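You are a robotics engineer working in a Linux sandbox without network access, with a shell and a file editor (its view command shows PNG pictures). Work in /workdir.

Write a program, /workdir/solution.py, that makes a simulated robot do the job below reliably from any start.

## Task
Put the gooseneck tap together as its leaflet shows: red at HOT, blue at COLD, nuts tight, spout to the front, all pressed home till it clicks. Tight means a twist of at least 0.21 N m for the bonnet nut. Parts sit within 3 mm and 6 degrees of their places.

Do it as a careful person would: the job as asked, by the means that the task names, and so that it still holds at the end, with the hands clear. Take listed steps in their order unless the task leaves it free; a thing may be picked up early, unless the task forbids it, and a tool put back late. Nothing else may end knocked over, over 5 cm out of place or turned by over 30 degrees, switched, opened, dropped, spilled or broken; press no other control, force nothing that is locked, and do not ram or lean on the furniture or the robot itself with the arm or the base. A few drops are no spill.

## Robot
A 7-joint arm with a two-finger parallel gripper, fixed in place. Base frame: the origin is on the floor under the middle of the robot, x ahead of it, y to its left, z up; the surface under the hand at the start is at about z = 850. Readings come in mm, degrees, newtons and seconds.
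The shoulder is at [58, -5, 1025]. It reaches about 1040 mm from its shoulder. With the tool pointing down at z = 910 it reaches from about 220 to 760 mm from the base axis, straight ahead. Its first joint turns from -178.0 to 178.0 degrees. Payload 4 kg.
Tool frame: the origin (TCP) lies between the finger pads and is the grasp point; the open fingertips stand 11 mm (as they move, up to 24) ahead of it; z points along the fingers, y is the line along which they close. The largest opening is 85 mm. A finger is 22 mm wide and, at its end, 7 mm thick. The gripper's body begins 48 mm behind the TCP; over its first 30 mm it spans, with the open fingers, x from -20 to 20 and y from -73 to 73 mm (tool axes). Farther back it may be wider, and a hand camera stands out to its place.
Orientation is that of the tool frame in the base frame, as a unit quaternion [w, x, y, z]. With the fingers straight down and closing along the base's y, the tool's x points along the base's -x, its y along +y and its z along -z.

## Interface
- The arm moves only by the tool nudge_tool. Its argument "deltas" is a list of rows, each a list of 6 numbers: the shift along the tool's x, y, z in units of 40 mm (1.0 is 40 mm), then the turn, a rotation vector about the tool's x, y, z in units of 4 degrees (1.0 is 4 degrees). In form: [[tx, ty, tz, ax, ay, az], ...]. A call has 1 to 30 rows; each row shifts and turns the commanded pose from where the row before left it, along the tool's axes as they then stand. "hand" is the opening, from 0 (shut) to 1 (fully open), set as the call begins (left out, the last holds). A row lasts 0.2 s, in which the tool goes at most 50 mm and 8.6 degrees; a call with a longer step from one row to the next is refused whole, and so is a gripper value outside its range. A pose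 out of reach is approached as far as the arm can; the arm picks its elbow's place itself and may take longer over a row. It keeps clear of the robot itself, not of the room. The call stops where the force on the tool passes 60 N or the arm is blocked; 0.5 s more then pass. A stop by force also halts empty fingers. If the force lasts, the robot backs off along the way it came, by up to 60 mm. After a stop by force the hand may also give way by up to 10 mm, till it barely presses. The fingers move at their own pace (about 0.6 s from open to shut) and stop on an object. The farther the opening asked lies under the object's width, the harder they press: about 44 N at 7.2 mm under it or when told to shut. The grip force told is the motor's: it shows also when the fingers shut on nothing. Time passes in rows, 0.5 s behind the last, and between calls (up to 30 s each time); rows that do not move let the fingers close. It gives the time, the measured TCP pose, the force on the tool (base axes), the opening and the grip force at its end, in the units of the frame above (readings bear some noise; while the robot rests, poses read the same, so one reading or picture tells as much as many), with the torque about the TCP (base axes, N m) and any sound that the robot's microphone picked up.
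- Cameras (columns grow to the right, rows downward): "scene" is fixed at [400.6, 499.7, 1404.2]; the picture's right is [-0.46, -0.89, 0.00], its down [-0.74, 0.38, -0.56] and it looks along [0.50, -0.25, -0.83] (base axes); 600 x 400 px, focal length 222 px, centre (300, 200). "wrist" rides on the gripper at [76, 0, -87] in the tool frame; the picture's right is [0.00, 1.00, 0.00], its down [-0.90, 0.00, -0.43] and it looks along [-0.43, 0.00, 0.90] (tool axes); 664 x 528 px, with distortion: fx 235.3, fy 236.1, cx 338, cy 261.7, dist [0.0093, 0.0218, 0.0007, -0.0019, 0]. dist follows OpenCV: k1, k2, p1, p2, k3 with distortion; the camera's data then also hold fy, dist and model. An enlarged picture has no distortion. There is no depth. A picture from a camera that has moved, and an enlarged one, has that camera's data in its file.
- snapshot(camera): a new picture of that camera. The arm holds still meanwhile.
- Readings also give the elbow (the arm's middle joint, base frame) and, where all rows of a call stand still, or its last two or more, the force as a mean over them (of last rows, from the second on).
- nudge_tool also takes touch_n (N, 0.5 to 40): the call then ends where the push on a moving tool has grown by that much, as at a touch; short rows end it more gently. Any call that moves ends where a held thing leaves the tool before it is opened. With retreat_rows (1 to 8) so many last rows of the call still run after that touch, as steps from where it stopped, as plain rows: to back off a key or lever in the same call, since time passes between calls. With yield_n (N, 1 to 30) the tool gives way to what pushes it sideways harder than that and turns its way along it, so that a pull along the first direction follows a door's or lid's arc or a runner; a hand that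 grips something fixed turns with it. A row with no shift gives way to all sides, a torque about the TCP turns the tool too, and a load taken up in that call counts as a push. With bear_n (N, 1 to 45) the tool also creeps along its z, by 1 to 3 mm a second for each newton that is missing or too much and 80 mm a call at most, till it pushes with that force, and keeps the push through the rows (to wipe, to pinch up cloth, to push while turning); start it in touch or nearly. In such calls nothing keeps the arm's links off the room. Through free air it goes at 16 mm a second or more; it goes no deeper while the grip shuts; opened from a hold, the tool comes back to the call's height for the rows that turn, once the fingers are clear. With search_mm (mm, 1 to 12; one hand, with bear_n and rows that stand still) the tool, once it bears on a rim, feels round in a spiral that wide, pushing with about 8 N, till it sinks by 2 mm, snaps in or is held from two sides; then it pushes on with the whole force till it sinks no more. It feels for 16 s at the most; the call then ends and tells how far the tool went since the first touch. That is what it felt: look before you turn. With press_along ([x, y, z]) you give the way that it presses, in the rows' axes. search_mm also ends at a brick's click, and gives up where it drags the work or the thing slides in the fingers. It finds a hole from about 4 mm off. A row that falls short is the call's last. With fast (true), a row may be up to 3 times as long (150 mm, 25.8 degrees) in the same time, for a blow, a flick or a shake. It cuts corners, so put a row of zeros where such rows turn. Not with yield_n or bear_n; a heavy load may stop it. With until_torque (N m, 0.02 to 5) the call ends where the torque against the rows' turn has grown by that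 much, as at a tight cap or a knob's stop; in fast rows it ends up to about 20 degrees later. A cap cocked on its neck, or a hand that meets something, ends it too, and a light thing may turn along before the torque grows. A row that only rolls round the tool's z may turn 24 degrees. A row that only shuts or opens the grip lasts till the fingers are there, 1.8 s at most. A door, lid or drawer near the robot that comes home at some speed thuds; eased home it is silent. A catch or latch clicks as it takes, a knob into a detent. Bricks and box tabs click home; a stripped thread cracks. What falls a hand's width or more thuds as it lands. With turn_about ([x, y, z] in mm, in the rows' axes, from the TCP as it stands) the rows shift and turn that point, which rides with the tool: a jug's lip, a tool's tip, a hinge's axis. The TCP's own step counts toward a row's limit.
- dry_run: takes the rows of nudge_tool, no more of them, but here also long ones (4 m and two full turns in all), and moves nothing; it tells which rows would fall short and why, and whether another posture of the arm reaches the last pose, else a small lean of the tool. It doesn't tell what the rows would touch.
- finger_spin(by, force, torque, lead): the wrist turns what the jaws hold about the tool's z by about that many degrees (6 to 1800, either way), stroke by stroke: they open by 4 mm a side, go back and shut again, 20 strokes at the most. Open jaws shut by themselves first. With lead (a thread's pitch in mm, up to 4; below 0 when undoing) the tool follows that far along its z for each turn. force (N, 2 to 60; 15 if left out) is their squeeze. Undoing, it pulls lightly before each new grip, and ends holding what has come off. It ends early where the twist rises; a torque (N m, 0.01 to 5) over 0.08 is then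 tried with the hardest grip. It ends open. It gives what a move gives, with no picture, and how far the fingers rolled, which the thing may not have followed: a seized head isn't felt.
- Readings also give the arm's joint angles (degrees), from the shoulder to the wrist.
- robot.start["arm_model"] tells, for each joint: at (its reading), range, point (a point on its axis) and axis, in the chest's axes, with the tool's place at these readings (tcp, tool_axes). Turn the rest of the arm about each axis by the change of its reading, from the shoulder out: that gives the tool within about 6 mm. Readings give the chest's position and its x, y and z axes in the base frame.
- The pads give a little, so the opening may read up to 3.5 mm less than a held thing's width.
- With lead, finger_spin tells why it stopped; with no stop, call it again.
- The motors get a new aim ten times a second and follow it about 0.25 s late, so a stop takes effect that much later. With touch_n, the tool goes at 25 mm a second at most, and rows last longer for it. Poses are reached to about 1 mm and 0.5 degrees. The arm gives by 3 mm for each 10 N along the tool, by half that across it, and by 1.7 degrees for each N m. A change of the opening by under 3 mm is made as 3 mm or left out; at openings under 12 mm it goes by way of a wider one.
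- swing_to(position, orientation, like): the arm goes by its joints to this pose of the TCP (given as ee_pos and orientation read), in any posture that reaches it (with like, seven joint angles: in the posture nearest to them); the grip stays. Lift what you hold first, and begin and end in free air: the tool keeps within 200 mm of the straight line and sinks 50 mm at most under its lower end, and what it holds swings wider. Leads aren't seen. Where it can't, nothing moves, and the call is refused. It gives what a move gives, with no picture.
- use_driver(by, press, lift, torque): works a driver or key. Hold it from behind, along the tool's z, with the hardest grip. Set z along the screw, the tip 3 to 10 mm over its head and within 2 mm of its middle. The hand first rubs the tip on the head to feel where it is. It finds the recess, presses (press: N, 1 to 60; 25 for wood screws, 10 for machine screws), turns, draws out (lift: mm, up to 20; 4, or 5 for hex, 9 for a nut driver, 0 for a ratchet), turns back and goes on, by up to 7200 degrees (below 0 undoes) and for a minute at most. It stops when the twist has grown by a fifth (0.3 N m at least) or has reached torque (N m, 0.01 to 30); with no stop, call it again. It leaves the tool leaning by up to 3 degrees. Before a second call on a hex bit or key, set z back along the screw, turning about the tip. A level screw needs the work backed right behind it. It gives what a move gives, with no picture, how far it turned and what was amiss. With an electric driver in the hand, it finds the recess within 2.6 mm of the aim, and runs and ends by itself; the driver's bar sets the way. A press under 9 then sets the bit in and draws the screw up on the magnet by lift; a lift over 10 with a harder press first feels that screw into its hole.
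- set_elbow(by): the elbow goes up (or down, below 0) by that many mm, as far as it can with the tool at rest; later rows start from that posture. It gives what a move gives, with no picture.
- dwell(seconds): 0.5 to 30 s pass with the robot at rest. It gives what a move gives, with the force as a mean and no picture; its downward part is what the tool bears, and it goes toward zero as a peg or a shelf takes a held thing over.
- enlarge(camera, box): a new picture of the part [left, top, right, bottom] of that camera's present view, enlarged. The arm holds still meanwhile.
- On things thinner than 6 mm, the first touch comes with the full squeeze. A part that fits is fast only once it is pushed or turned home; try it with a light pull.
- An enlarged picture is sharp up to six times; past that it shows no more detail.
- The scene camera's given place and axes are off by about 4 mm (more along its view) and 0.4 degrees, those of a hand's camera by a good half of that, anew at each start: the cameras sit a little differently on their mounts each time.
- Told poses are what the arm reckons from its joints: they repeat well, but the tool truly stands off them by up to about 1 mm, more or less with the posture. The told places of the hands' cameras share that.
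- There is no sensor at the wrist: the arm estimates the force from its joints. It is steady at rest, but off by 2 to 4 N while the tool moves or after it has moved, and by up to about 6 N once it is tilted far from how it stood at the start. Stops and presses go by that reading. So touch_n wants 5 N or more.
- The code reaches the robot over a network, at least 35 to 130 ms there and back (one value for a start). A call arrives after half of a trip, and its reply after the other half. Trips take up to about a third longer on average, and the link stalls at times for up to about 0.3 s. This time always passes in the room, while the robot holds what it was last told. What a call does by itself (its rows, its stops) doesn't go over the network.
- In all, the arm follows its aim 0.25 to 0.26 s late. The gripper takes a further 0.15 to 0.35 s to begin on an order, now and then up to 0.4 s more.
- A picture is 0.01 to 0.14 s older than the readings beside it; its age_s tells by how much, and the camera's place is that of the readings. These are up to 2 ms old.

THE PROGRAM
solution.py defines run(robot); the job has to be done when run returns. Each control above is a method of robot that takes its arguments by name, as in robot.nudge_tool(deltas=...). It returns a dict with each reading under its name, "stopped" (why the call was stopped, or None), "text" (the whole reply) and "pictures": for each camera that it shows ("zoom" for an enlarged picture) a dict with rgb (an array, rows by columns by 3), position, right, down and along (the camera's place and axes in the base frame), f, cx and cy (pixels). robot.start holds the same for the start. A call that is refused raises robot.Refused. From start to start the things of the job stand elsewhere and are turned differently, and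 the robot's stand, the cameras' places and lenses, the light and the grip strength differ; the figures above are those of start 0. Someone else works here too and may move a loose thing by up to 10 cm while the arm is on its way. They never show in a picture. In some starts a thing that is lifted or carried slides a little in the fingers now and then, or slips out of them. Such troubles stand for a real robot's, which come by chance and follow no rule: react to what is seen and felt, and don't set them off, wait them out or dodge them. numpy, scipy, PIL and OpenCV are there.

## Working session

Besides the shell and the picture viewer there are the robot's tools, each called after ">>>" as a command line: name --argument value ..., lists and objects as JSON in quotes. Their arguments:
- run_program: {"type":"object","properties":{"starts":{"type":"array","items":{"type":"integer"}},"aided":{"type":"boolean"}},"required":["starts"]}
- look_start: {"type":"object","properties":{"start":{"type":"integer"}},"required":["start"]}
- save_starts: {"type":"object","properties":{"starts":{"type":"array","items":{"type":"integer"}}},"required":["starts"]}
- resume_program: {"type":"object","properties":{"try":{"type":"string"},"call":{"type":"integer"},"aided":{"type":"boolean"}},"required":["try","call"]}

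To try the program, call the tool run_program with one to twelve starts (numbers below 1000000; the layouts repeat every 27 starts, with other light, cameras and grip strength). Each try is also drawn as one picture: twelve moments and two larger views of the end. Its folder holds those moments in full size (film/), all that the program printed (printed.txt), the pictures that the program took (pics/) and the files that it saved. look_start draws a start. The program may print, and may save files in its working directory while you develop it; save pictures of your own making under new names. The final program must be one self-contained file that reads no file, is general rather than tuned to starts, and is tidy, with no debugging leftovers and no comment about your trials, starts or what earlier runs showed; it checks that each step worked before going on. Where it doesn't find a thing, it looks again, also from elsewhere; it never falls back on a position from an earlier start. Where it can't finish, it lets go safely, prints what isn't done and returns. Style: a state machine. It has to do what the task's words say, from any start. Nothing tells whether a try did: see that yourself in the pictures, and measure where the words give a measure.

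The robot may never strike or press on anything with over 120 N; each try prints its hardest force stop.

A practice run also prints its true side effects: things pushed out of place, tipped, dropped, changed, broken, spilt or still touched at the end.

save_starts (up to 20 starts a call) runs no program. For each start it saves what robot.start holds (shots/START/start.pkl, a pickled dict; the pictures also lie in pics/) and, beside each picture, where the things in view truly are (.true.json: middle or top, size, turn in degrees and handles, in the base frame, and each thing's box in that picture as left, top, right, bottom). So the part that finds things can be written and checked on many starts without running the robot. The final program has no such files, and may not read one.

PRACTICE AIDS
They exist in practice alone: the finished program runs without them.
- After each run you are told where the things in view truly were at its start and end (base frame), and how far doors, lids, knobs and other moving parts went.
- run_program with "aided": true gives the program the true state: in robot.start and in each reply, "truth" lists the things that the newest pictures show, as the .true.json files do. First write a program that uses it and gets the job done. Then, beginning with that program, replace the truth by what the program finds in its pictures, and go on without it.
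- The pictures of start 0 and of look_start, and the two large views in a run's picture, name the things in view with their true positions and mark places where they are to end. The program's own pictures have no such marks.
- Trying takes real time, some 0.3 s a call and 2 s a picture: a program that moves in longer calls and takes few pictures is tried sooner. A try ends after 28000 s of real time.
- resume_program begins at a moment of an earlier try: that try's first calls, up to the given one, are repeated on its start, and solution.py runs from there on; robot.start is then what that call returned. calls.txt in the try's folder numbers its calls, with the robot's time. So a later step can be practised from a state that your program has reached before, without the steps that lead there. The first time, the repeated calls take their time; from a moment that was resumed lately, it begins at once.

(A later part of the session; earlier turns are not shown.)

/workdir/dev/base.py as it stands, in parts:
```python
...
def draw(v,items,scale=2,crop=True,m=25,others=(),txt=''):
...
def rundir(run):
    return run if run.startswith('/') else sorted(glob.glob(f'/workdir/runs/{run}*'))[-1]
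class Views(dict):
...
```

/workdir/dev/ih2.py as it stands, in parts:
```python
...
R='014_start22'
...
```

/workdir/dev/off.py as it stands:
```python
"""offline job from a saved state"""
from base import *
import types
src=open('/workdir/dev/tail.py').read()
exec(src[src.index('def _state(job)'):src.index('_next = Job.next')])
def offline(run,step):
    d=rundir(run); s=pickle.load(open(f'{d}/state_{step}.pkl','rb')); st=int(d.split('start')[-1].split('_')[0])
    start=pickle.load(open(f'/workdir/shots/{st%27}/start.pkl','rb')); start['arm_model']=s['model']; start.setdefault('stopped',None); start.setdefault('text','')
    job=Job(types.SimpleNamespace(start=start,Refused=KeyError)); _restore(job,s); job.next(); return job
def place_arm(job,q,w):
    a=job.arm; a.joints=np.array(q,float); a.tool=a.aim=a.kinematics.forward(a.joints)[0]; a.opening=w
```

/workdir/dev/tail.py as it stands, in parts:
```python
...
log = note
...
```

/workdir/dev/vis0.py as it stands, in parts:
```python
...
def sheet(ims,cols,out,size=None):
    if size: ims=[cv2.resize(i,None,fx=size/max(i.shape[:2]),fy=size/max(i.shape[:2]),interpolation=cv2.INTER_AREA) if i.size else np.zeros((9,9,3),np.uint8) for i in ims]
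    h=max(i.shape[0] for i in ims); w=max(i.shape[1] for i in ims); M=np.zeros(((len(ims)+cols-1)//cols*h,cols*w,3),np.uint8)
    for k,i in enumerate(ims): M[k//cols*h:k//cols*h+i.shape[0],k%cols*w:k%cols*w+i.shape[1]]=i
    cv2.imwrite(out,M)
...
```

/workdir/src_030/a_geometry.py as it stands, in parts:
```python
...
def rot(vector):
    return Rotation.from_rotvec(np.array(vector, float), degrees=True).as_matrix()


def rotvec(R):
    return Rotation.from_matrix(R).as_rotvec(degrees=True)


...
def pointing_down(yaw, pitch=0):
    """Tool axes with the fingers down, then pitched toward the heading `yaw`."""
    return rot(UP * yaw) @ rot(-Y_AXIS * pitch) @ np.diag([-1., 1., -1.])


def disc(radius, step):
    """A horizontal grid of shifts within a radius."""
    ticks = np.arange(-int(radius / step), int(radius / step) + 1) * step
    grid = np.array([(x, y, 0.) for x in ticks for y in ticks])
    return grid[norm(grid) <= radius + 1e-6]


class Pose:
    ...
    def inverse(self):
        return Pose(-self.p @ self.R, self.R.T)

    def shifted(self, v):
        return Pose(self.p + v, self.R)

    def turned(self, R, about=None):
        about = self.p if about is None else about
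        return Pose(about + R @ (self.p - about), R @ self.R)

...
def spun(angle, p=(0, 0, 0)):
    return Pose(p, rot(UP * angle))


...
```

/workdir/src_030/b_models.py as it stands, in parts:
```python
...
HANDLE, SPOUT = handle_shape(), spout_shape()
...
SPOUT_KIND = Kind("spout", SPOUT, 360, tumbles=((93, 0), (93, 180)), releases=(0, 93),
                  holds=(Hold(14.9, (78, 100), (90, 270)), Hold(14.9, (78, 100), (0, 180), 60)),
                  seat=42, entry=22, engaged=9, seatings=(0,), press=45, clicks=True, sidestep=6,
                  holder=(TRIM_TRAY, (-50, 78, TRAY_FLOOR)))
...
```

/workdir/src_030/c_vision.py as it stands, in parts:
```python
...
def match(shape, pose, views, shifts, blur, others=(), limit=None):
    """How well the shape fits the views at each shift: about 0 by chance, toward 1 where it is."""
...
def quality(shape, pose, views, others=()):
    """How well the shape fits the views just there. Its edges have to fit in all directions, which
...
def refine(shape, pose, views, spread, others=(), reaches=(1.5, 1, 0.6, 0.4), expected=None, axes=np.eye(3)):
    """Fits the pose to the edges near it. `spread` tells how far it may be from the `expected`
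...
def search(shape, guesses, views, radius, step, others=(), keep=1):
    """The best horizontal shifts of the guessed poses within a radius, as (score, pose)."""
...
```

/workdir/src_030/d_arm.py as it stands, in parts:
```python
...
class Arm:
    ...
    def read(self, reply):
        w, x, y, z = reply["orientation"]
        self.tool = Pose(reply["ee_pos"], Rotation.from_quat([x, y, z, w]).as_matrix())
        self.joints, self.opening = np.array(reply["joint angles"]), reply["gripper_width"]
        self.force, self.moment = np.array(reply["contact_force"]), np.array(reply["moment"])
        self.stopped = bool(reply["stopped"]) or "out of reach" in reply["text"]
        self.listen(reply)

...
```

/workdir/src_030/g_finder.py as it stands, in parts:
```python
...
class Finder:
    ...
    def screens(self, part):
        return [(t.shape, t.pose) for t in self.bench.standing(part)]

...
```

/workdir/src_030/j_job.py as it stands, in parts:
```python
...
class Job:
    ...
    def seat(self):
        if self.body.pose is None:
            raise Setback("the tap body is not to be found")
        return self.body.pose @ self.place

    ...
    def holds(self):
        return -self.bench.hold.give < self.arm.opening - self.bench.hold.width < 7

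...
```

```bash
cd /workdir; awk '/#### step 7 /,/#### step 8 /' runs/030_start73/log.txt | cut -c1-260 | sed -E 's/ q=\[[^]]*\]//' | tail -n +131; grep -E "heard" runs/030_start73/log.txt | cut -c1-20,200-400; sed -n '/== INSPECT/,$p' runs/030_start73/log.txt | cut -c1-200; cd dev; cat > t29.py <<'EOF'
from off import *
V=Views('030_start73'); N=sorted(V.info)
ns=[281,297,331,337,348]+[n for n in N if 349<n<372][-2:]+N[-2:]
print(ns)
sheet([V[n].rgb[...,::-1].copy() for n in ns],3,'m1.png',440,ns)
EOF
python t29.py
```

```text
[350 2498s] . nudge_ {deltas: 2} p=[623.9 64. 1061.3] yaw=-175 tilt=0.1 F=[-0.6 -0.5 -0.2] M=[-0.02 -0.13 0.13] w=14.8/51.1 
[351 2502s] . nudge_ {deltas: 9, touch_n: 7} p=[623.6 64.2 1022.4] yaw=-175 tilt=0.1 F=[-0.5 -0.4 0.9] M=[0. -0.1 0.12] w=14.8/50.3 
[352 2504s] . nudge_ {deltas: 2} p=[629.3 64.5 1020.7] yaw=-175 tilt=0.5 F=[-0.6 -0.6 -0.2] M=[0.04 -0.2 0.1] w=14.8/50.5 
[352 2504s] at entry [-0.35 -0.13 24.61] 0.2
[353 2508s] . nudge_ {deltas: 12, touch_n: 6} p=[628.8 64.6 1015.7] yaw=-175 tilt=0.5 F=[-0.8 -0.1 -0.5] M=[-0.1 -0.13 0.14] w=14.8/50.4 stopped in row 5: the force on the tool changed by as much a 
[353 2508s] touch at gap 19.6 [-0.49 -0.62 19.61]
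[354 2516s] . nudge_ {deltas: 10, touch_n: 6} p=[629.1 64.6 997.9] yaw=-175 tilt=0.4 F=[-1.7 -0.1 2.3] M=[-0.2 -0.25 0.17] w=14.8/50.9 stopped in row 10: the force on the tool changed by as much 
[354 2516s] touch at gap 1.8 [-0.26 -0.53 1.81]
[355 2521s] . nudge_ {deltas: 4, bear_n: 22.0} p=[629. 64.4 997.2] yaw=-175 tilt=0.5 F=[-4.4 -0.2 20.7] M=[-0.17 0.2 0.18] w=14.8/50.1 
[356 2526s] . nudge_ {deltas: 4, bear_n: 30.0} p=[629.9 64.4 996.8] yaw=-175 tilt=0.6 F=[-5.2 0. 29.1] M=[-0.25 0.27 0.17] w=14.8/50.8 
[357 2531s] . nudge_ {deltas: 4, bear_n: 38.0} p=[633.8 64.4 994.2] yaw=-175 tilt=1.4 F=[2.8 -0.7 32.4] M=[-0.03 0.2 0.26] w=14.8/50.4 ['heard: snap']
[357 2531s] pressed to gap -1.9 [-0.18 6.64 -1.88] 1
[358 2536s] . nudge_ {deltas: 4, bear_n: 1.5} p=[633.8 64.4 994.2] yaw=-175 tilt=1.2 F=[6.4 -0.3 0.2] M=[0.08 -0.59 0.26] w=14.8/51.0 
[359 2540s] . nudge_ {deltas: 2, hand: 0.26} p=[633.8 64.4 994.3] yaw=-175 tilt=1.2 F=[0.1 0.3 2.3] M=[-0.07 0.05 0.17] w=22.0/0.0 
[360 2542s] . nudge_ {deltas: 6} p=[630.3 65.3 1054.] yaw=-175 tilt=0.5 F=[-0.3 0.9 1.9] M=[-0.17 -0.09 0.14] w=22.0/0.1 
[360 2542s] == CHECK spout
[361 2545s] . nudge_ {deltas: 10} p=[611. 8.8 1055.2] yaw=-175 tilt=0.3 F=[-1.6 0. 4.2] M=[-0.07 -0.2 0.04] w=22.0/0.0 
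[362 2546s] . picture [629. 64. 935.] 80 from [683. 16. 1140.]
[363 2550s] . nudge_ {deltas: 16} p=[547.3 106.2 1055.6] yaw=-155 tilt=0.3 F=[-1.9 -1.6 3.2] M=[0.16 -0.2 0.02] w=22.0/0.1 
[364 2551s] . picture [629. 64. 935.] 80 from [613. 137. 1139.]
[364 2553s] confirm tap body 0.53 [628.6 64.5 910.4] -85.3 0.0 | truth off [-1.4 0.5 25.4] yaw -85.0 tilt 0
[364 2554s] check 0.36 [0.17 0.05 0.62] 0.2 0.4 True False
[364 2554s] == NEXT spout
[364 2554s] #### step 8 after call 364
[147 1497s] . nudge_ommand ['heard: thud']
[357 2531s] . nudge_
[384 2633s] . nudge_
[415 2723s] . nudge_
[435 2778s] . nudge_; the command ['heard: thud']
[503 2949s] . nudge_
[535 3035s] . nudge_
[542 3051s] == INSPECT cold button
[543 3055s] . nudge_ {deltas: 6} p=[548.1 -3.9 1156.5] yaw=-61 tilt=0.2 F=[-0.7 1.7 0.7] M=[-0.25 -0.07 0.14] w=25.3/0.0 q=[-7 26 -14 53 6 102 115] 
[544 3056s] . picture [614. 63. 960.] 100 from [514. 59. 1241.]
[545 3057s] . nudge_ {deltas: 8} p=[661.7 152.7 1159.8] yaw=-41 tilt=19.5 F=[-2.3 -0.6 1.1] M=[0.02 -0.37 0.21] w=25.3/0.1 q=[20 41 -12 30 27 101 118] 
[546 3058s] . picture [614. 63. 960.] 100 from [589. 216. 1215.]
[546 3063s] confirm tap body 0.51 [612.2 62.7 940.5] -85.1 0.0 | truth off [-17.8 -1.3 55.5] yaw -85.0 tilt 0
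[546 3063s] finished
[281, 297, 331, 337, 348, 366, 368, 544, 546]
```

View /workdir/dev/m1.png

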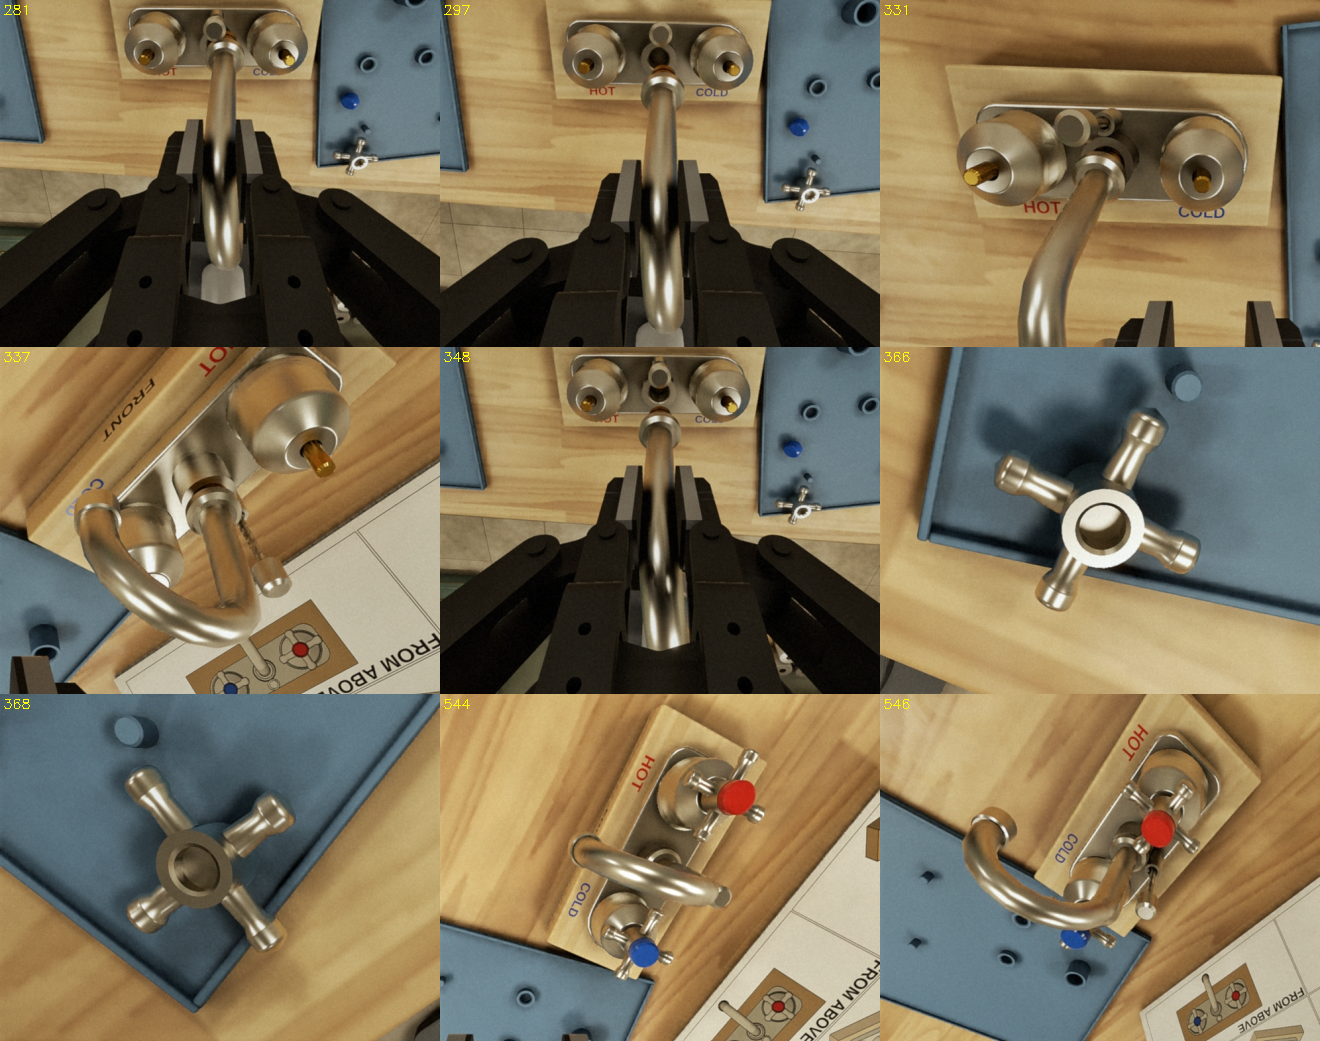

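```bash
cd /workdir/dev; cat > t30.py <<'EOF'
from off import *
for run in sys.argv[1:]:
    V=Views(run); N=sorted(V.info); job=offline(run,7); seat=job.seat
    L=open(rundir(run)+'/log.txt').read(); n0=int(re.search(r'#### step 8 after call (\d+)',L)[1]) if (re:=__import__('re')) else 0
    print(run,end=' ')
    for n in N:
        if n<n0-3 or V.info[n][0]['radius'] not in (75,80,100): continue
        v=V[n]; T=np.arange(-16,16.1,1)
        q=[match(SPOUT,seat@spun(t),[v],np.zeros((1,3)),0.4,[(job.body.shape,job.body.pose)])[0] for t in T]
        print(f'{n}:{T[np.argmax(q)]:.0f}({max(q):.2f}/{q[16]:.2f})',end=' ')
    print()
EOF
python t30.py 030_start73 030_start72; grep -hE "\] check -?[0-9]" ../runs/030_start*/log.txt | grep True | wc -l; for d in ../runs/030_* ../runs/028_*; do awk '/#### step 7 /,/#### step 8 /' $d/log.txt | grep -E "\] check -?[0-9]" | tail -1 | cut -d' ' -f4-; done | tr '\n' ';'
```

```text
030_start73 362:6(0.58/0.36) 364:7(0.65/0.36) 378:-8(0.55/0.53) 389:7(0.64/0.57) 391:7(0.55/0.34) 409:5(0.51/0.49) 420:7(0.74/0.61) 422:7(0.52/0.38) 498:0(0.67/0.67) 508:7(0.64/0.44) 510:7(0.53/0.34) 528:7(0.68/0.57) 540:7(0.61/0.33) 542:7(0.62/0.28) 544:7(0.60/0.12) 546:7(0.55/0.37) 
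030_start72 277:-1(0.59/0.54) 279:-1(0.59/0.57) 295:-1(0.61/0.61) 306:0(0.60/0.60) 308:-1(0.60/0.48) 322:3(0.54/0.51) 333:0(0.77/0.77) 335:-1(0.58/0.56) 337:0(0.69/0.69) 339:-1(0.56/0.47) 348:-1(0.64/0.54) 350:-1(0.56/0.52) 364:-1(0.68/0.62) 375:-1(0.72/0.68) 377:-1(0.53/0.46) 463:-1(0.65/0.35) 474:-7(0.63/0.57) 476:0(0.66/0.66) 479:0(0.70/0.70) 481:-1(0.57/0.49) 
84
0.72 [-0.05 -0.06 0.33] 0.0 0.1 True False;0.71 [-0.39 0.26 -0.12] 0.3 0.5 True False;0.8 [0.27 -0.13 -0.27] 0.1 0.2 True False;0.76 [-0.02 0.22 0.47] 0.3 0.1 True False;0.79 [-0.02 -0.13 -0.13] 0.2 1.1 True False;0.71 [-0.06 -0.06 0.18] 0.1 0.4 True False;0.76 [0.27 -0.04 0.2] 0.2 0.5 True False;0.77 [-0.31 -0.06 -0.03] 0.2 0.2 True False;0.36 [0.17 0.05 0.62] 0.2 0.4 True False;0.81 [-0.05 -0.11 0.] 0.1 0.1 True False;0.75 [0.17 -0.01 -0.05] 0.1 0.8 True False;0.72 [0.32 -0.15 -0.44] 0.1 0.2 True False;0.64 [-0.08 -0.15 0.29] 0.2 1.5 True False;0.81 [-0.19 -0.47 0.1] 0.2 0.7 True False;0.7 [0.41 -0.03 -0.42] 0.1 0.1 True False;0.78 [-0.04 0.13 -0.07] 0.3 0.0 True False;0.71 [0.11 0.28 -0.07] 0.1 0.2 True False;0.78 [0.27 0.13 0.06] 0.1 0.4 True False;0.76 [0.32 0.16 0.15] 0.1 0.2 True False;0.74 [-0.11 0.18 -0.21] 0.1 0.1 True False;0.78 [0.15 0.04 0.06] 0.2 0.6 True False;0.76 [0.11 -0.12 -0.1] 0.2 0.4 True False;0.8 [-0.23 -0.3 0.16] 0.2 0.5 True False;
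```

```bash
cd /workdir; sed -n '/#### step 8 /,$p' runs/030_start73/log.txt | grep -vE "picture|deltas: 2, hand" | sed -E 's/ q=\[[^]]*\]//; s/ M=\[[^]]*\]//; s/\. nudge_ //; s/stopped in row.*as much a/TOUCH/' | cut -c1-150 | awk '!/^\[[0-9]+ [0-9]+s\] \{deltas: [0-9]+\} /' | head -150
```

```text
[364 2554s] #### step 8 after call 364
[364 2554s] == LOCATE cross handle
[368 2575s] confirm cross handle 0.71 [493.4 -115.9 867.3] -0.1 0.0 | truth off [1.4 2.1 0.3] yaw -28.0 tilt 0
[368 2575s] == PICK cross handle
[370 2585s] plan 19 [0. 0. 29.3] -225 0 47.8 None 0
[371 2588s] {deltas: 11, touch_n: 7} p=[493.4 -115.6 915.3] yaw=-225 tilt=0.1 F=[-2.4 0.2 2.4] w=48.1/0.1 
[372 2589s] still cross handle 0.7 [0. 0. 0.] [0.01 0.06 0.] -0.35
[373 2591s] {deltas: 9, touch_n: 7} p=[493.1 -116.1 885.1] yaw=-225 tilt=0.2 F=[0.2 0. 2.9] w=48.1/0.1 
[375 2598s] == INSERT cross handle
[377 2611s] in hand [(0.67, ([0.1, -0.3, 0.3]), ([-0.1, -0.1, -0.2])), (0.61, ([-0.3, -0.3, 0.7]), ([-0.1, -0.1, -0.2])), (0.53, ([-0.4, -0.3, 0.8]), 
[378 2614s] still tap body 0.54 [0. 0. 0.] [-0.08 -0.07 0.] -0.04
[380 2620s] {deltas: 4, touch_n: 7} p=[625. 115.1 989.] yaw=-131 tilt=0.1 F=[-1.6 -0.7 1.2] w=34.8/51.0 
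[381 2622s] at entry [-0.09 -0.63 16.47] 0.3
[383 2629s] {deltas: 9, touch_n: 6} p=[624.7 115.2 971.7] yaw=-131 tilt=0.1 F=[0.7 1.8 3.3] w=34.8/50.6 TOUCH 
[383 2629s] touch at gap 0.8 [0.14 -0.07 0.77]
[384 2633s] {deltas: 4, bear_n: 22.0} p=[624.7 114.9 970.5] yaw=-131 tilt=0.4 F=[-3.3 -0.4 20.1] w=34.8/51.1 ['heard: snap']
[384 2633s] pressed to gap -0.4 [0.21 0.26 -0.43] 2
[385 2638s] {deltas: 4, bear_n: 1.5} p=[624.7 114.9 970.5] yaw=-131 tilt=0.2 F=[-0.9 0.5 0.3] w=34.8/50.8 
[387 2643s] == CHECK cross handle
[391 2655s] confirm tap body 0.52 [612.4 63.1 940.5] -85.1 0.0 | truth off [-17.6 -0.9 55.5] yaw -85.0 tilt 0
[391 2656s] check 0.56 [0.2 0.34 0.03] 0.1 0.0 True False
[391 2656s] == NEXT cross handle
[391 2656s] #### step 9 after call 391
[391 2656s] == LOCATE cross handle
[395 2670s] confirm cross handle 0.68 [595.1 -270.1 867.3] 6.4 0.0 | truth off [24.1 20.9 0.3] yaw 179.0 tilt 0
[399 2678s] confirm cross handle 0.69 [594.9 -270.1 867.8] 6.9 0.0 | truth off [23.9 20.9 0.8] yaw 179.0 tilt 0
[399 2678s] == PICK cross handle
[401 2682s] plan 7 [0. 0. 26.3] -225 0 47.8 None 0
[402 2685s] {deltas: 10, touch_n: 7} p=[595. -270.3 914.7] yaw=-218 tilt=0.3 F=[0.8 -1.7 2.6] w=47.7/0.1 
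[403 2686s] still cross handle 0.63 [0. 0. 0.] [0.26 0.08 -0.01] -0.08
[404 2688s] {deltas: 10, touch_n: 7} p=[595.5 -270.3 881.6] yaw=-218 tilt=0.3 F=[-1.5 0.5 0.7] w=47.7/0.0 
[406 2695s] == INSERT cross handle
[408 2702s] in hand [(0.66, ([0.1, -0.1, 0.]), ([-0., -0.1, -0.3])), (0.6, ([0.1, -0.1, -0.]), ([-0., -0.2, -0.4])), (0.52, ([-0.1, -0.2, 0.1]), ([0.3
[409 2705s] still tap body 0.58 [0.75 0. 0.] [0.42 -0.01 -0.] 0.05
[411 2710s] {deltas: 4, touch_n: 7} p=[633.4 14.1 984.4] yaw=-220 tilt=0.3 F=[0.3 -0.1 1.7] w=34.8/50.1 
[412 2711s] at entry [0.23 0.2 17.48] 0.1
[413 2716s] {deltas: 9, touch_n: 6} p=[633.9 13.3 968.6] yaw=-220 tilt=0.3 F=[-0.8 -0.4 2.9] w=34.8/49.9 TOUCH 
[413 2716s] touch at gap 1.7 [0.67 -0.54 1.68]
[414 2719s] {deltas: 4, bear_n: 22.0} p=[634.1 13.4 968.2] yaw=-220 tilt=0.6 F=[-6.6 -0.2 21.1] w=34.8/50.1 
[415 2723s] {deltas: 4, bear_n: 30.0} p=[633.3 13.3 967.1] yaw=-220 tilt=0.8 F=[-6.9 -0.4 28.7] w=34.8/50.0 ['heard: snap']
[415 2723s] pressed to gap 0.2 [0.51 0.36 0.19] 3
[416 2727s] {deltas: 4, bear_n: 1.5} p=[633.4 13.3 967.1] yaw=-220 tilt=0.5 F=[-0.7 -0.6 0.4] w=34.8/49.8 
[418 2730s] == CHECK cross handle
[422 2741s] confirm tap body 0.49 [612.5 62.7 940.5] -85.2 0.0 | truth off [-17.5 -1.3 55.5] yaw -85.0 tilt 0
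[422 2742s] check 0.59 [-0.05 0.04 0.33] 0.4 0.1 True False
[422 2742s] == NEXT cross handle
[422 2742s] #### step 10 after call 422
[422 2742s] == LOCATE hot button
[426 2753s] confirm hot button 0.76 [637.7 -268.2 862.6] 0.0 180.0 | truth off [5.7 3.8 0.6] yaw 77.0 tilt 0
[426 2753s] == PICK hot button
[428 2764s] plan 136 [8.53 6.2 -11.45] -144 135 31 90 45
[429 2766s] {deltas: 12, touch_n: 7} p=[628.7 -262.3 909.1] yaw=-216 tilt=44.7 F=[-1.5 -0.5 2.4] w=31.5/0.0 
[430 2767s] still hot button 0.83 [0. 0. 0.] [-0.06 0.27 -0.01] 0.0
[431 2769s] {deltas: 8, touch_n: 7} p=[628.9 -262.6 881.7] yaw=-216 tilt=44.7 F=[-0.3 -1.4 1.9] w=31.5/0.1 
[433 2773s] == SET_DOWN hot button
[434 2774s] in hand [(0.8, ([0.2, 0., 0.9]), ([-0., 0., -0.])), (0.76, ([-0.5, 0., 2.]), ([-0., -0., 0.])), (0.69, ([-0.8, 0.1, 2.2]), ([0., 1.2, 0.1]
[435 2778s] !! SETBACK SET_DOWN hot button the arm was stopped on its way
[435 2778s] == RECOVER hot button
[438 2781s] == LOCATE hot button
[439 2782s] . set_el {by: 200} p=[598.4 -267.4 1005.6] yaw=-239 tilt=20.7 F=[-1.8 0.3 0.6] w=24.9/0.1 ['out of reach, approached as far as the arm can
[443 2787s] confirm hot button -0.0 [596.1 -266. 858.2] -0.0 0.0 | truth off [-35.9 6. -3.8] yaw 77.0 tilt 0
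[447 2797s] find trim tray [(0.76, ([615., -178., 864.]), 0), (0.32, ([617., -177., 864.]), 0), (0.31, ([621., -178., 863.]), 0)]
[447 2800s] find hot button [(0.83, ([570., -217., 863.]), 180), (0.83, ([570., -216., 859.]), 0), (0.61, ([570., -215., 863.]), 40)]
[451 2813s] confirm hot button 0.83 [569.5 -216.9 863.2] 0.0 180.0 | truth off [-62.5 55.1 1.2] yaw 77.0 tilt 0
[451 2813s] == PICK hot button
[453 2824s] plan 141 [6.2 8.53 -11.45] -126 135 31 90 45
[454 2826s] {deltas: 12, touch_n: 7} p=[563.1 -207.7 908.] yaw=-234 tilt=45.0 F=[-3.1 1.5 2.2] w=30.8/0.0 
[455 2827s] still hot button 0.85 [0. 0. 0.] [-0.22 -0.13 -0.01] -0.0
[456 2829s] {deltas: 8, touch_n: 7} p=[563.2 -208.3 881.7] yaw=-234 tilt=45.0 F=[-1.6 -0.1 0.2] w=30.8/0.0 
[458 2833s] == SET_DOWN hot button
[459 2834s] in hand [(0.72, ([-0.4, -0., 0.5]), ([0., -0., 0.1])), (0.7, ([-1.1, -0., 1.5]), ([0., -0., -0.])), (0.65, ([-1.3, -0.1, 1.6]), ([-0.1, 1.
[460 2838s] . set_el {by: 200} p=[563.5 -208.3 963.9] yaw=-234 tilt=45.0 F=[-2.5 1. 0.7] w=17.7/50.4 ['out of reach, approached as far as the arm can:
[461 2846s] release [540.4 -266.52 881.72] 45 90
[463 2851s] {deltas: 15, touch_n: 7} p=[539.7 -266. 881.9] yaw=60 tilt=45.0 F=[-2.7 -1. -1.4] w=17.7/50.4 
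[465 2854s] == LOCATE hot button
[469 2862s] confirm hot button 0.82 [549.2 -248.8 864.8] 60.2 90.0 | truth off [-82.8 23.2 2.8] yaw 77.0 tilt 0
[469 2862s] == PICK hot button
[472 2872s] plan 95 [-18.53 0. 23.86] -180 54 31 0 36
[473 2874s] {deltas: 12, touch_n: 7} p=[557.2 -235.2 913.9] yaw=-120 tilt=36.2 F=[-0.3 0.4 0.8] w=31.2/0.1 
[474 2875s] still hot button 0.88 [0. 0. 0.] [0.05 0.2 -0.05] 0.09
[475 2876s] {deltas: 9, touch_n: 7} p=[557.4 -234. 883.2] yaw=-120 tilt=36.2 F=[-1.3 -0.1 1.8] w=31.2/0.0 
[477 2880s] == SET_DOWN hot button
[478 2881s] in hand [(0.81, ([-0.3, -0.1, 0.5]), ([-0., -0.1, -1.])), (0.75, ([-0.8, -0., 1.1]), ([-0., -0., -1.2])), (0.55, ([-0.6, 0., 6.6]), ([-0.5
[479 2888s] release [533.89 -259.48 880.21] 54 1
[481 2894s] {deltas: 15, touch_n: 7} p=[534.5 -259.1 879.9] yaw=-150 tilt=54.6 F=[-2.5 1.1 4.6] w=17.7/50.6 
[483 2897s] == LOCATE hot button
[484 2898s] . set_el {by: 200} p=[533.8 -259.5 961.2] yaw=-150 tilt=54.1 F=[-3.7 -0.9 1.1] w=28.3/0.1 ['out of reach, approached as far as the arm can
[488 2907s] confirm hot button 0.86 [550.4 -249.9 863.] 30.6 0.0 | truth off [-81.6 22.1 1.] yaw 77.0 tilt 0
[488 2907s] == PICK hot button
[490 2915s] plan 25 [0. 0. 31.81] -162 0 31 None 0
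[491 2917s] {deltas: 12, touch_n: 7} p=[550.6 -249.9 908.2] yaw=-131 tilt=0.3 F=[-1.5 0.5 3.2] w=31.2/0.1 
[492 2917s] still hot button 0.68 [0. 0. 0.] [0.18 0.05 0.] 0.0
[493 2919s] {deltas: 7, touch_n: 7} p=[550.8 -250.1 887.3] yaw=-131 tilt=0.3 F=[0.2 -0.3 1.] w=31.2/0.1 
[495 2922s] == INSERT hot button
[497 2932s] in hand [(0.78, ([-0.1, -0.3, 0.]), ([-0.1, 0., -0.])), (0.71, ([-0.2, -0.3, 0.2]), ([-0.1, -0., -0.3])), (0.62, ([-0.2, -0.3, 0.2]), ([0.
[498 2935s] still tap body 0.53 [0. 0.75 0.] [-0.11 0.12 -0.] -0.08
[500 2941s] {deltas: 4, touch_n: 7} p=[624.7 114.8 999.] yaw=-139 tilt=0.1 F=[-2. -0.1 1.6] w=17.7/51.1 
[501 2942s] at entry [-0.07 -0.1 7.99] 0.3
[502 2945s] {deltas: 5, touch_n: 6} p=[625.1 114.9 991.6] yaw=-139 tilt=0.1 F=[-1.3 0. 3.] w=17.7/51.2 TOUCH 
[502 2945s] touch at gap 1.4 [0.21 -0.22 1.39]
[503 2949s] {deltas: 4, bear_n: 22.0} p=[624.5 114.8 990.4] yaw=-139 tilt=0.5 F=[-4.3 -0.5 18.5] w=17.7/51.1 ['heard: snap']
[503 2949s] pressed to gap 0.2 [0.14 -0.16 0.19] 4
[504 2953s] {deltas: 4, bear_n: 1.5} p=[624.7 114.8 990.4] yaw=-139 tilt=0.1 F=[0. 0.4 2.] w=17.7/50.9 
[506 2956s] == CHECK hot button
[510 2965s] confirm tap body 0.45 [612.2 62.9 940.5] -85.2 0.0 | truth off [-17.8 -1.1 55.5] yaw -85.0 tilt 0
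[510 2965s] check 0.62 [0.25 0.01 0.42] 0.2 0.0 True False
[510 2965s] == NEXT hot button
[510 2965s] #### step 11 after call 510
[510 2965s] == LOCATE cold button
[514 2976s] confirm cold button 0.68 [565.7 -90.7 863.4] -238.5 50.6 | truth off [-5.3 15.3 1.4] yaw -22.0 tilt 0
[518 2986s] confirm cold button 0.7 [565.8 -90.4 863.] -238.5 50.6 | truth off [-5.2 15.6 1.] yaw -22.0 tilt 0
[518 2986s] == PICK cold button
[520 2995s] plan 36 [-3.39 -0. 33.08] -180 6 31 None 45
[521 2997s] {deltas: 12, touch_n: 7} p=[556.9 -76.3 912.1] yaw=-59 tilt=45.0 F=[-1. -0.1 2.5] w=31.2/0.1 
[522 2998s] still cold button 0.76 [0.75 -1.5 0.] [0.42 -1.24 0.09] 0.47
[523 3000s] {deltas: 9, touch_n: 7} p=[556.5 -77.3 881.8] yaw=-58 tilt=44.5 F=[-1.1 0.8 2.7] w=31.2/0.1 
[525 3004s] == INSERT cold button
[527 3012s] in hand [(0.71, ([-0.5, -0.1, -0.3]), ([-0., -0.1, -0.2])), (0.63, ([-0.6, -0.1, -0.2]), ([-0., -0.2, -1.6])), (0.56, ([-0.8, -0.2, -0.1])
[528 3015s] still tap body 0.51 [0.75 0. 0.] [0.28 -0.15 0.] 0.03
[530 3019s] {deltas: 4, touch_n: 7} p=[631.5 11.1 1000.5] yaw=-122 tilt=6.2 F=[-3. 0.4 2.] w=17.7/50.4 
[531 3020s] at entry [0.16 -0.28 8.85] 0.0
[532 3024s] {deltas: 6, touch_n: 6} p=[632.3 10.6 992.4] yaw=-122 tilt=6.3 F=[-2.1 -0.3 7.] w=17.7/50.2 
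[532 3024s] touch at gap 1.5 [0.28 -0.62 1.45]
[533 3027s] {deltas: 4, bear_n: 22.0} p=[632.2 10.6 992.2] yaw=-121 tilt=6.6 F=[-5.2 -0.6 20.9] w=17.7/51.2 
[534 3031s] {deltas: 4, bear_n: 30.0} p=[632.1 10.6 992.] yaw=-122 tilt=6.8 F=[-8. -0.7 29.] w=17.7/50.5 
[535 3035s] {deltas: 4, bear_n: 38.0} p=[631.6 10.7 989.7] yaw=-122 tilt=7.0 F=[-11.4 -1.3 37.2] w=17.7/51.1 ['heard: snap']
[535 3035s] pressed to gap -1.2 [-0.12 0.5 -1.21] 5
[536 3038s] {deltas: 4, bear_n: 1.5} p=[632. 10.8 989.7] yaw=-122 tilt=6.3 F=[-0.9 -0.9 1.5] w=17.7/51.6 
[538 3042s] == CHECK cold button
[542 3051s] confirm tap body 0.47 [612.3 63. 940.5] -85.1 0.0 | truth off [-17.7 -1. 55.5] yaw -85.0 tilt 0
[542 3051s] check 0.72 [-0.08 -0.06 0.02] 1.3 0.0 True False
[542 3051s] == NEXT cold button
[542 3051s] #### step 12 after call 542
[542 3051s] == INSPECT cold button
[546 3063s] confirm tap body 0.51 [612.2 62.7 940.5] -85.1 0.0 | truth off [-17.8 -1.3 55.5] yaw -85.0 tilt 0
[546 3063s] finished
```

```bash
cd /workdir/dev; cat ih2.py | head -30; cat > t31.py <<'EOF'
from off import *
import base
run='030_start73'; V=Views(run); job=offline(run,7); part=job.part
part.pose=spun(4.9,(0,0,0)); 
grip=Pose((0,0,102.47),pointing_down(-90)); hold=SPOUT_KIND.holds[0]
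for n in (281,285,291,295,297,313,348):
    v=V[n]; tool=v.tool; exp=tool@grip.inverse(); others=job.finder.screens(part)
    shifts=disc(32,1)[:,[0,2,1]]@tool.R.T; pivot=exp@hold.centre; t=time.time()
    res=[]
    for sw in itertools.product((0,-3,3,-6,6),(0,-5,5,-10,10,-16,16),(0,)):
        g=exp.turned(rot(tool.R@sw),pivot); s=match(SPOUT,g,[v],shifts,.5,others,150); res.append((s.max(),sw,g.shifted(shifts[s.argmax()])))
    out=[]
    for s,sw,g in [res[0]]+sorted(res,key=lambda r:-r[0])[:2]:
        p=refine(SPOUT,g,[v],(2,.6,4,3,8,5),others,(1,.6,.4),g,tool.R)
        out.append(f'{s:.2f} {sw} -> {quality(SPOUT,p,[v],others):.2f} {(tool.R.T@(p@hold.centre-pivot)).round(1)} {(tool.R.T@rotvec(p.R@exp.R.T)).round(1)}')
    print(n,round(time.time()-t,1),*out,sep='\n   ')
    if n in(281,297): ims=globals().setdefault('I',[]); ims.append(draw(v,[(SPOUT,p)],1,crop=False))
sheet(I,2,'m1.png',660)
EOF
python t31.py
```

```text
from off import *
def test(run,step,n,kind,grip,prev=None):
    job=offline(prev or run,step); v=Views(run)[n]; job.arm.tool=v.tool
    job.bench.held=job.part; job.part.shape=job.part.kind.shape; job.bench.grasp=grip.inverse(); v.screens.append((kind.shape,v.tool@job.bench.grasp))
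    print(kind.name,end=' '); t=time.time(); job.finder.in_hand(v)
    return draw(v,[(kind.shape,v.tool@job.bench.grasp)],1.2,crop=False)
G=lambda h,y: Pose((0,0,h),pointing_down(y))
note=lambda *a: print(str(a[1]).replace('np.float64','').replace('array','').replace(' ',''))
import base; base.note=note
test('017',9,15,HANDLE_KIND,G(26.3,45)); test('016',9,16,HANDLE_KIND,G(26.3,45))
R='014_start22'
test(R,0,60,HOT_CARTRIDGE,G(62.47,-240)); test(R,1,206,COLD_CARTRIDGE,G(62.47,-20)); test(R,2,234,NUT_KIND,G(25.24,-90)); test(R,3,261,NUT_KIND,G(25.24,90))
test(R,4,290,BELL_KIND,G(35.16,0)); test(R,5,316,BELL_KIND,G(35.16,0)); test(R,6,344,ROD_KIND,G(85.99,0)); test(R,7,372,SPOUT_KIND,G(102.47,90)); test(R,8,401,HANDLE_KIND,G(26.3,135))
281
   1.2
   0.40 (0, 0, 0) -> 0.02 [-10.3  -0.   21.9] [-0.2 -1.8 -1.8]
   0.50 (-3, 16, 0) -> 0.46 [-4.2  0.3 19.9] [-3.  16.3 -0.3]
   0.49 (0, -16, 0) -> -0.08 [-9.8 -0.4 32. ] [  0.2 -13.3  -1.8]
285
   1.2
   0.40 (0, 0, 0) -> -0.02 [-9.2  0.  25.4] [-0.3 -2.5 -2.3]
   0.53 (-3, 16, 0) -> 0.46 [-4.1  0.4 19.6] [-2.9 15.6 -0.3]
   0.50 (0, -16, 0) -> -0.06 [-7.4  0.  32.3] [  0.4 -14.4  -0.2]
291
   1.1
   0.40 (0, 0, 0) -> 0.30 [-1.   0.2 32.9] [-0.3  0.6 -0.1]
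   0.45 (0, 16, 0) -> 0.45 [-5.6 -0.1 21.7] [-1.2 14.8 -1.8]
   0.44 (0, 5, 0) -> 0.31 [-1.6  0.2 28.8] [-0.4  4.3  0.2]
295
   1.0
   0.37 (0, 0, 0) -> 0.32 [-3.   0.4 33.9] [0.1 1.1 0.5]
   0.45 (0, -16, 0) -> -0.11 [ -0.4  -0.1 -29.8] [ -0.5 -16.1   1.1]
   0.43 (0, 16, 0) -> 0.17 [-2.3  0.4 17.8] [ 0.5 14.8  1.5]
297
   1.1
   0.43 (0, 0, 0) -> 0.30 [-1.4  0.4 32.4] [-0.2  1.1  0.7]
   0.47 (0, 16, 0) -> 0.42 [-5.1  0.3 14.7] [-0.7 16.4 -1.9]
   0.47 (0, 10, 0) -> 0.43 [-3.5  0.3 25.3] [-0.6 10.9  0.2]
313
   1.2
   0.40 (0, 0, 0) -> -0.05 [-10.2  -0.2  21.4] [-0.6 -1.5 -2.4]
   0.51 (-3, 16, 0) -> 0.48 [-6.7 -0.2 10.3] [-3.5 17.  -1.4]
   0.49 (0, -16, 0) -> -0.04 [-10.9  -0.4  31.5] [  0.1 -13.8  -1.8]
348
   1.2
   0.64 (0, 0, 0) -> 0.53 [-6.4  0.   9.2] [-0.2  2.5 -0.2]
   0.64 (0, 0, 0) -> 0.53 [-6.4  0.   9.2] [-0.2  2.5 -0.2]
   0.63 (0, 5, 0) -> 0.66 [-7.1  0.   1.5] [-0.7  6.3 -3.6]
```

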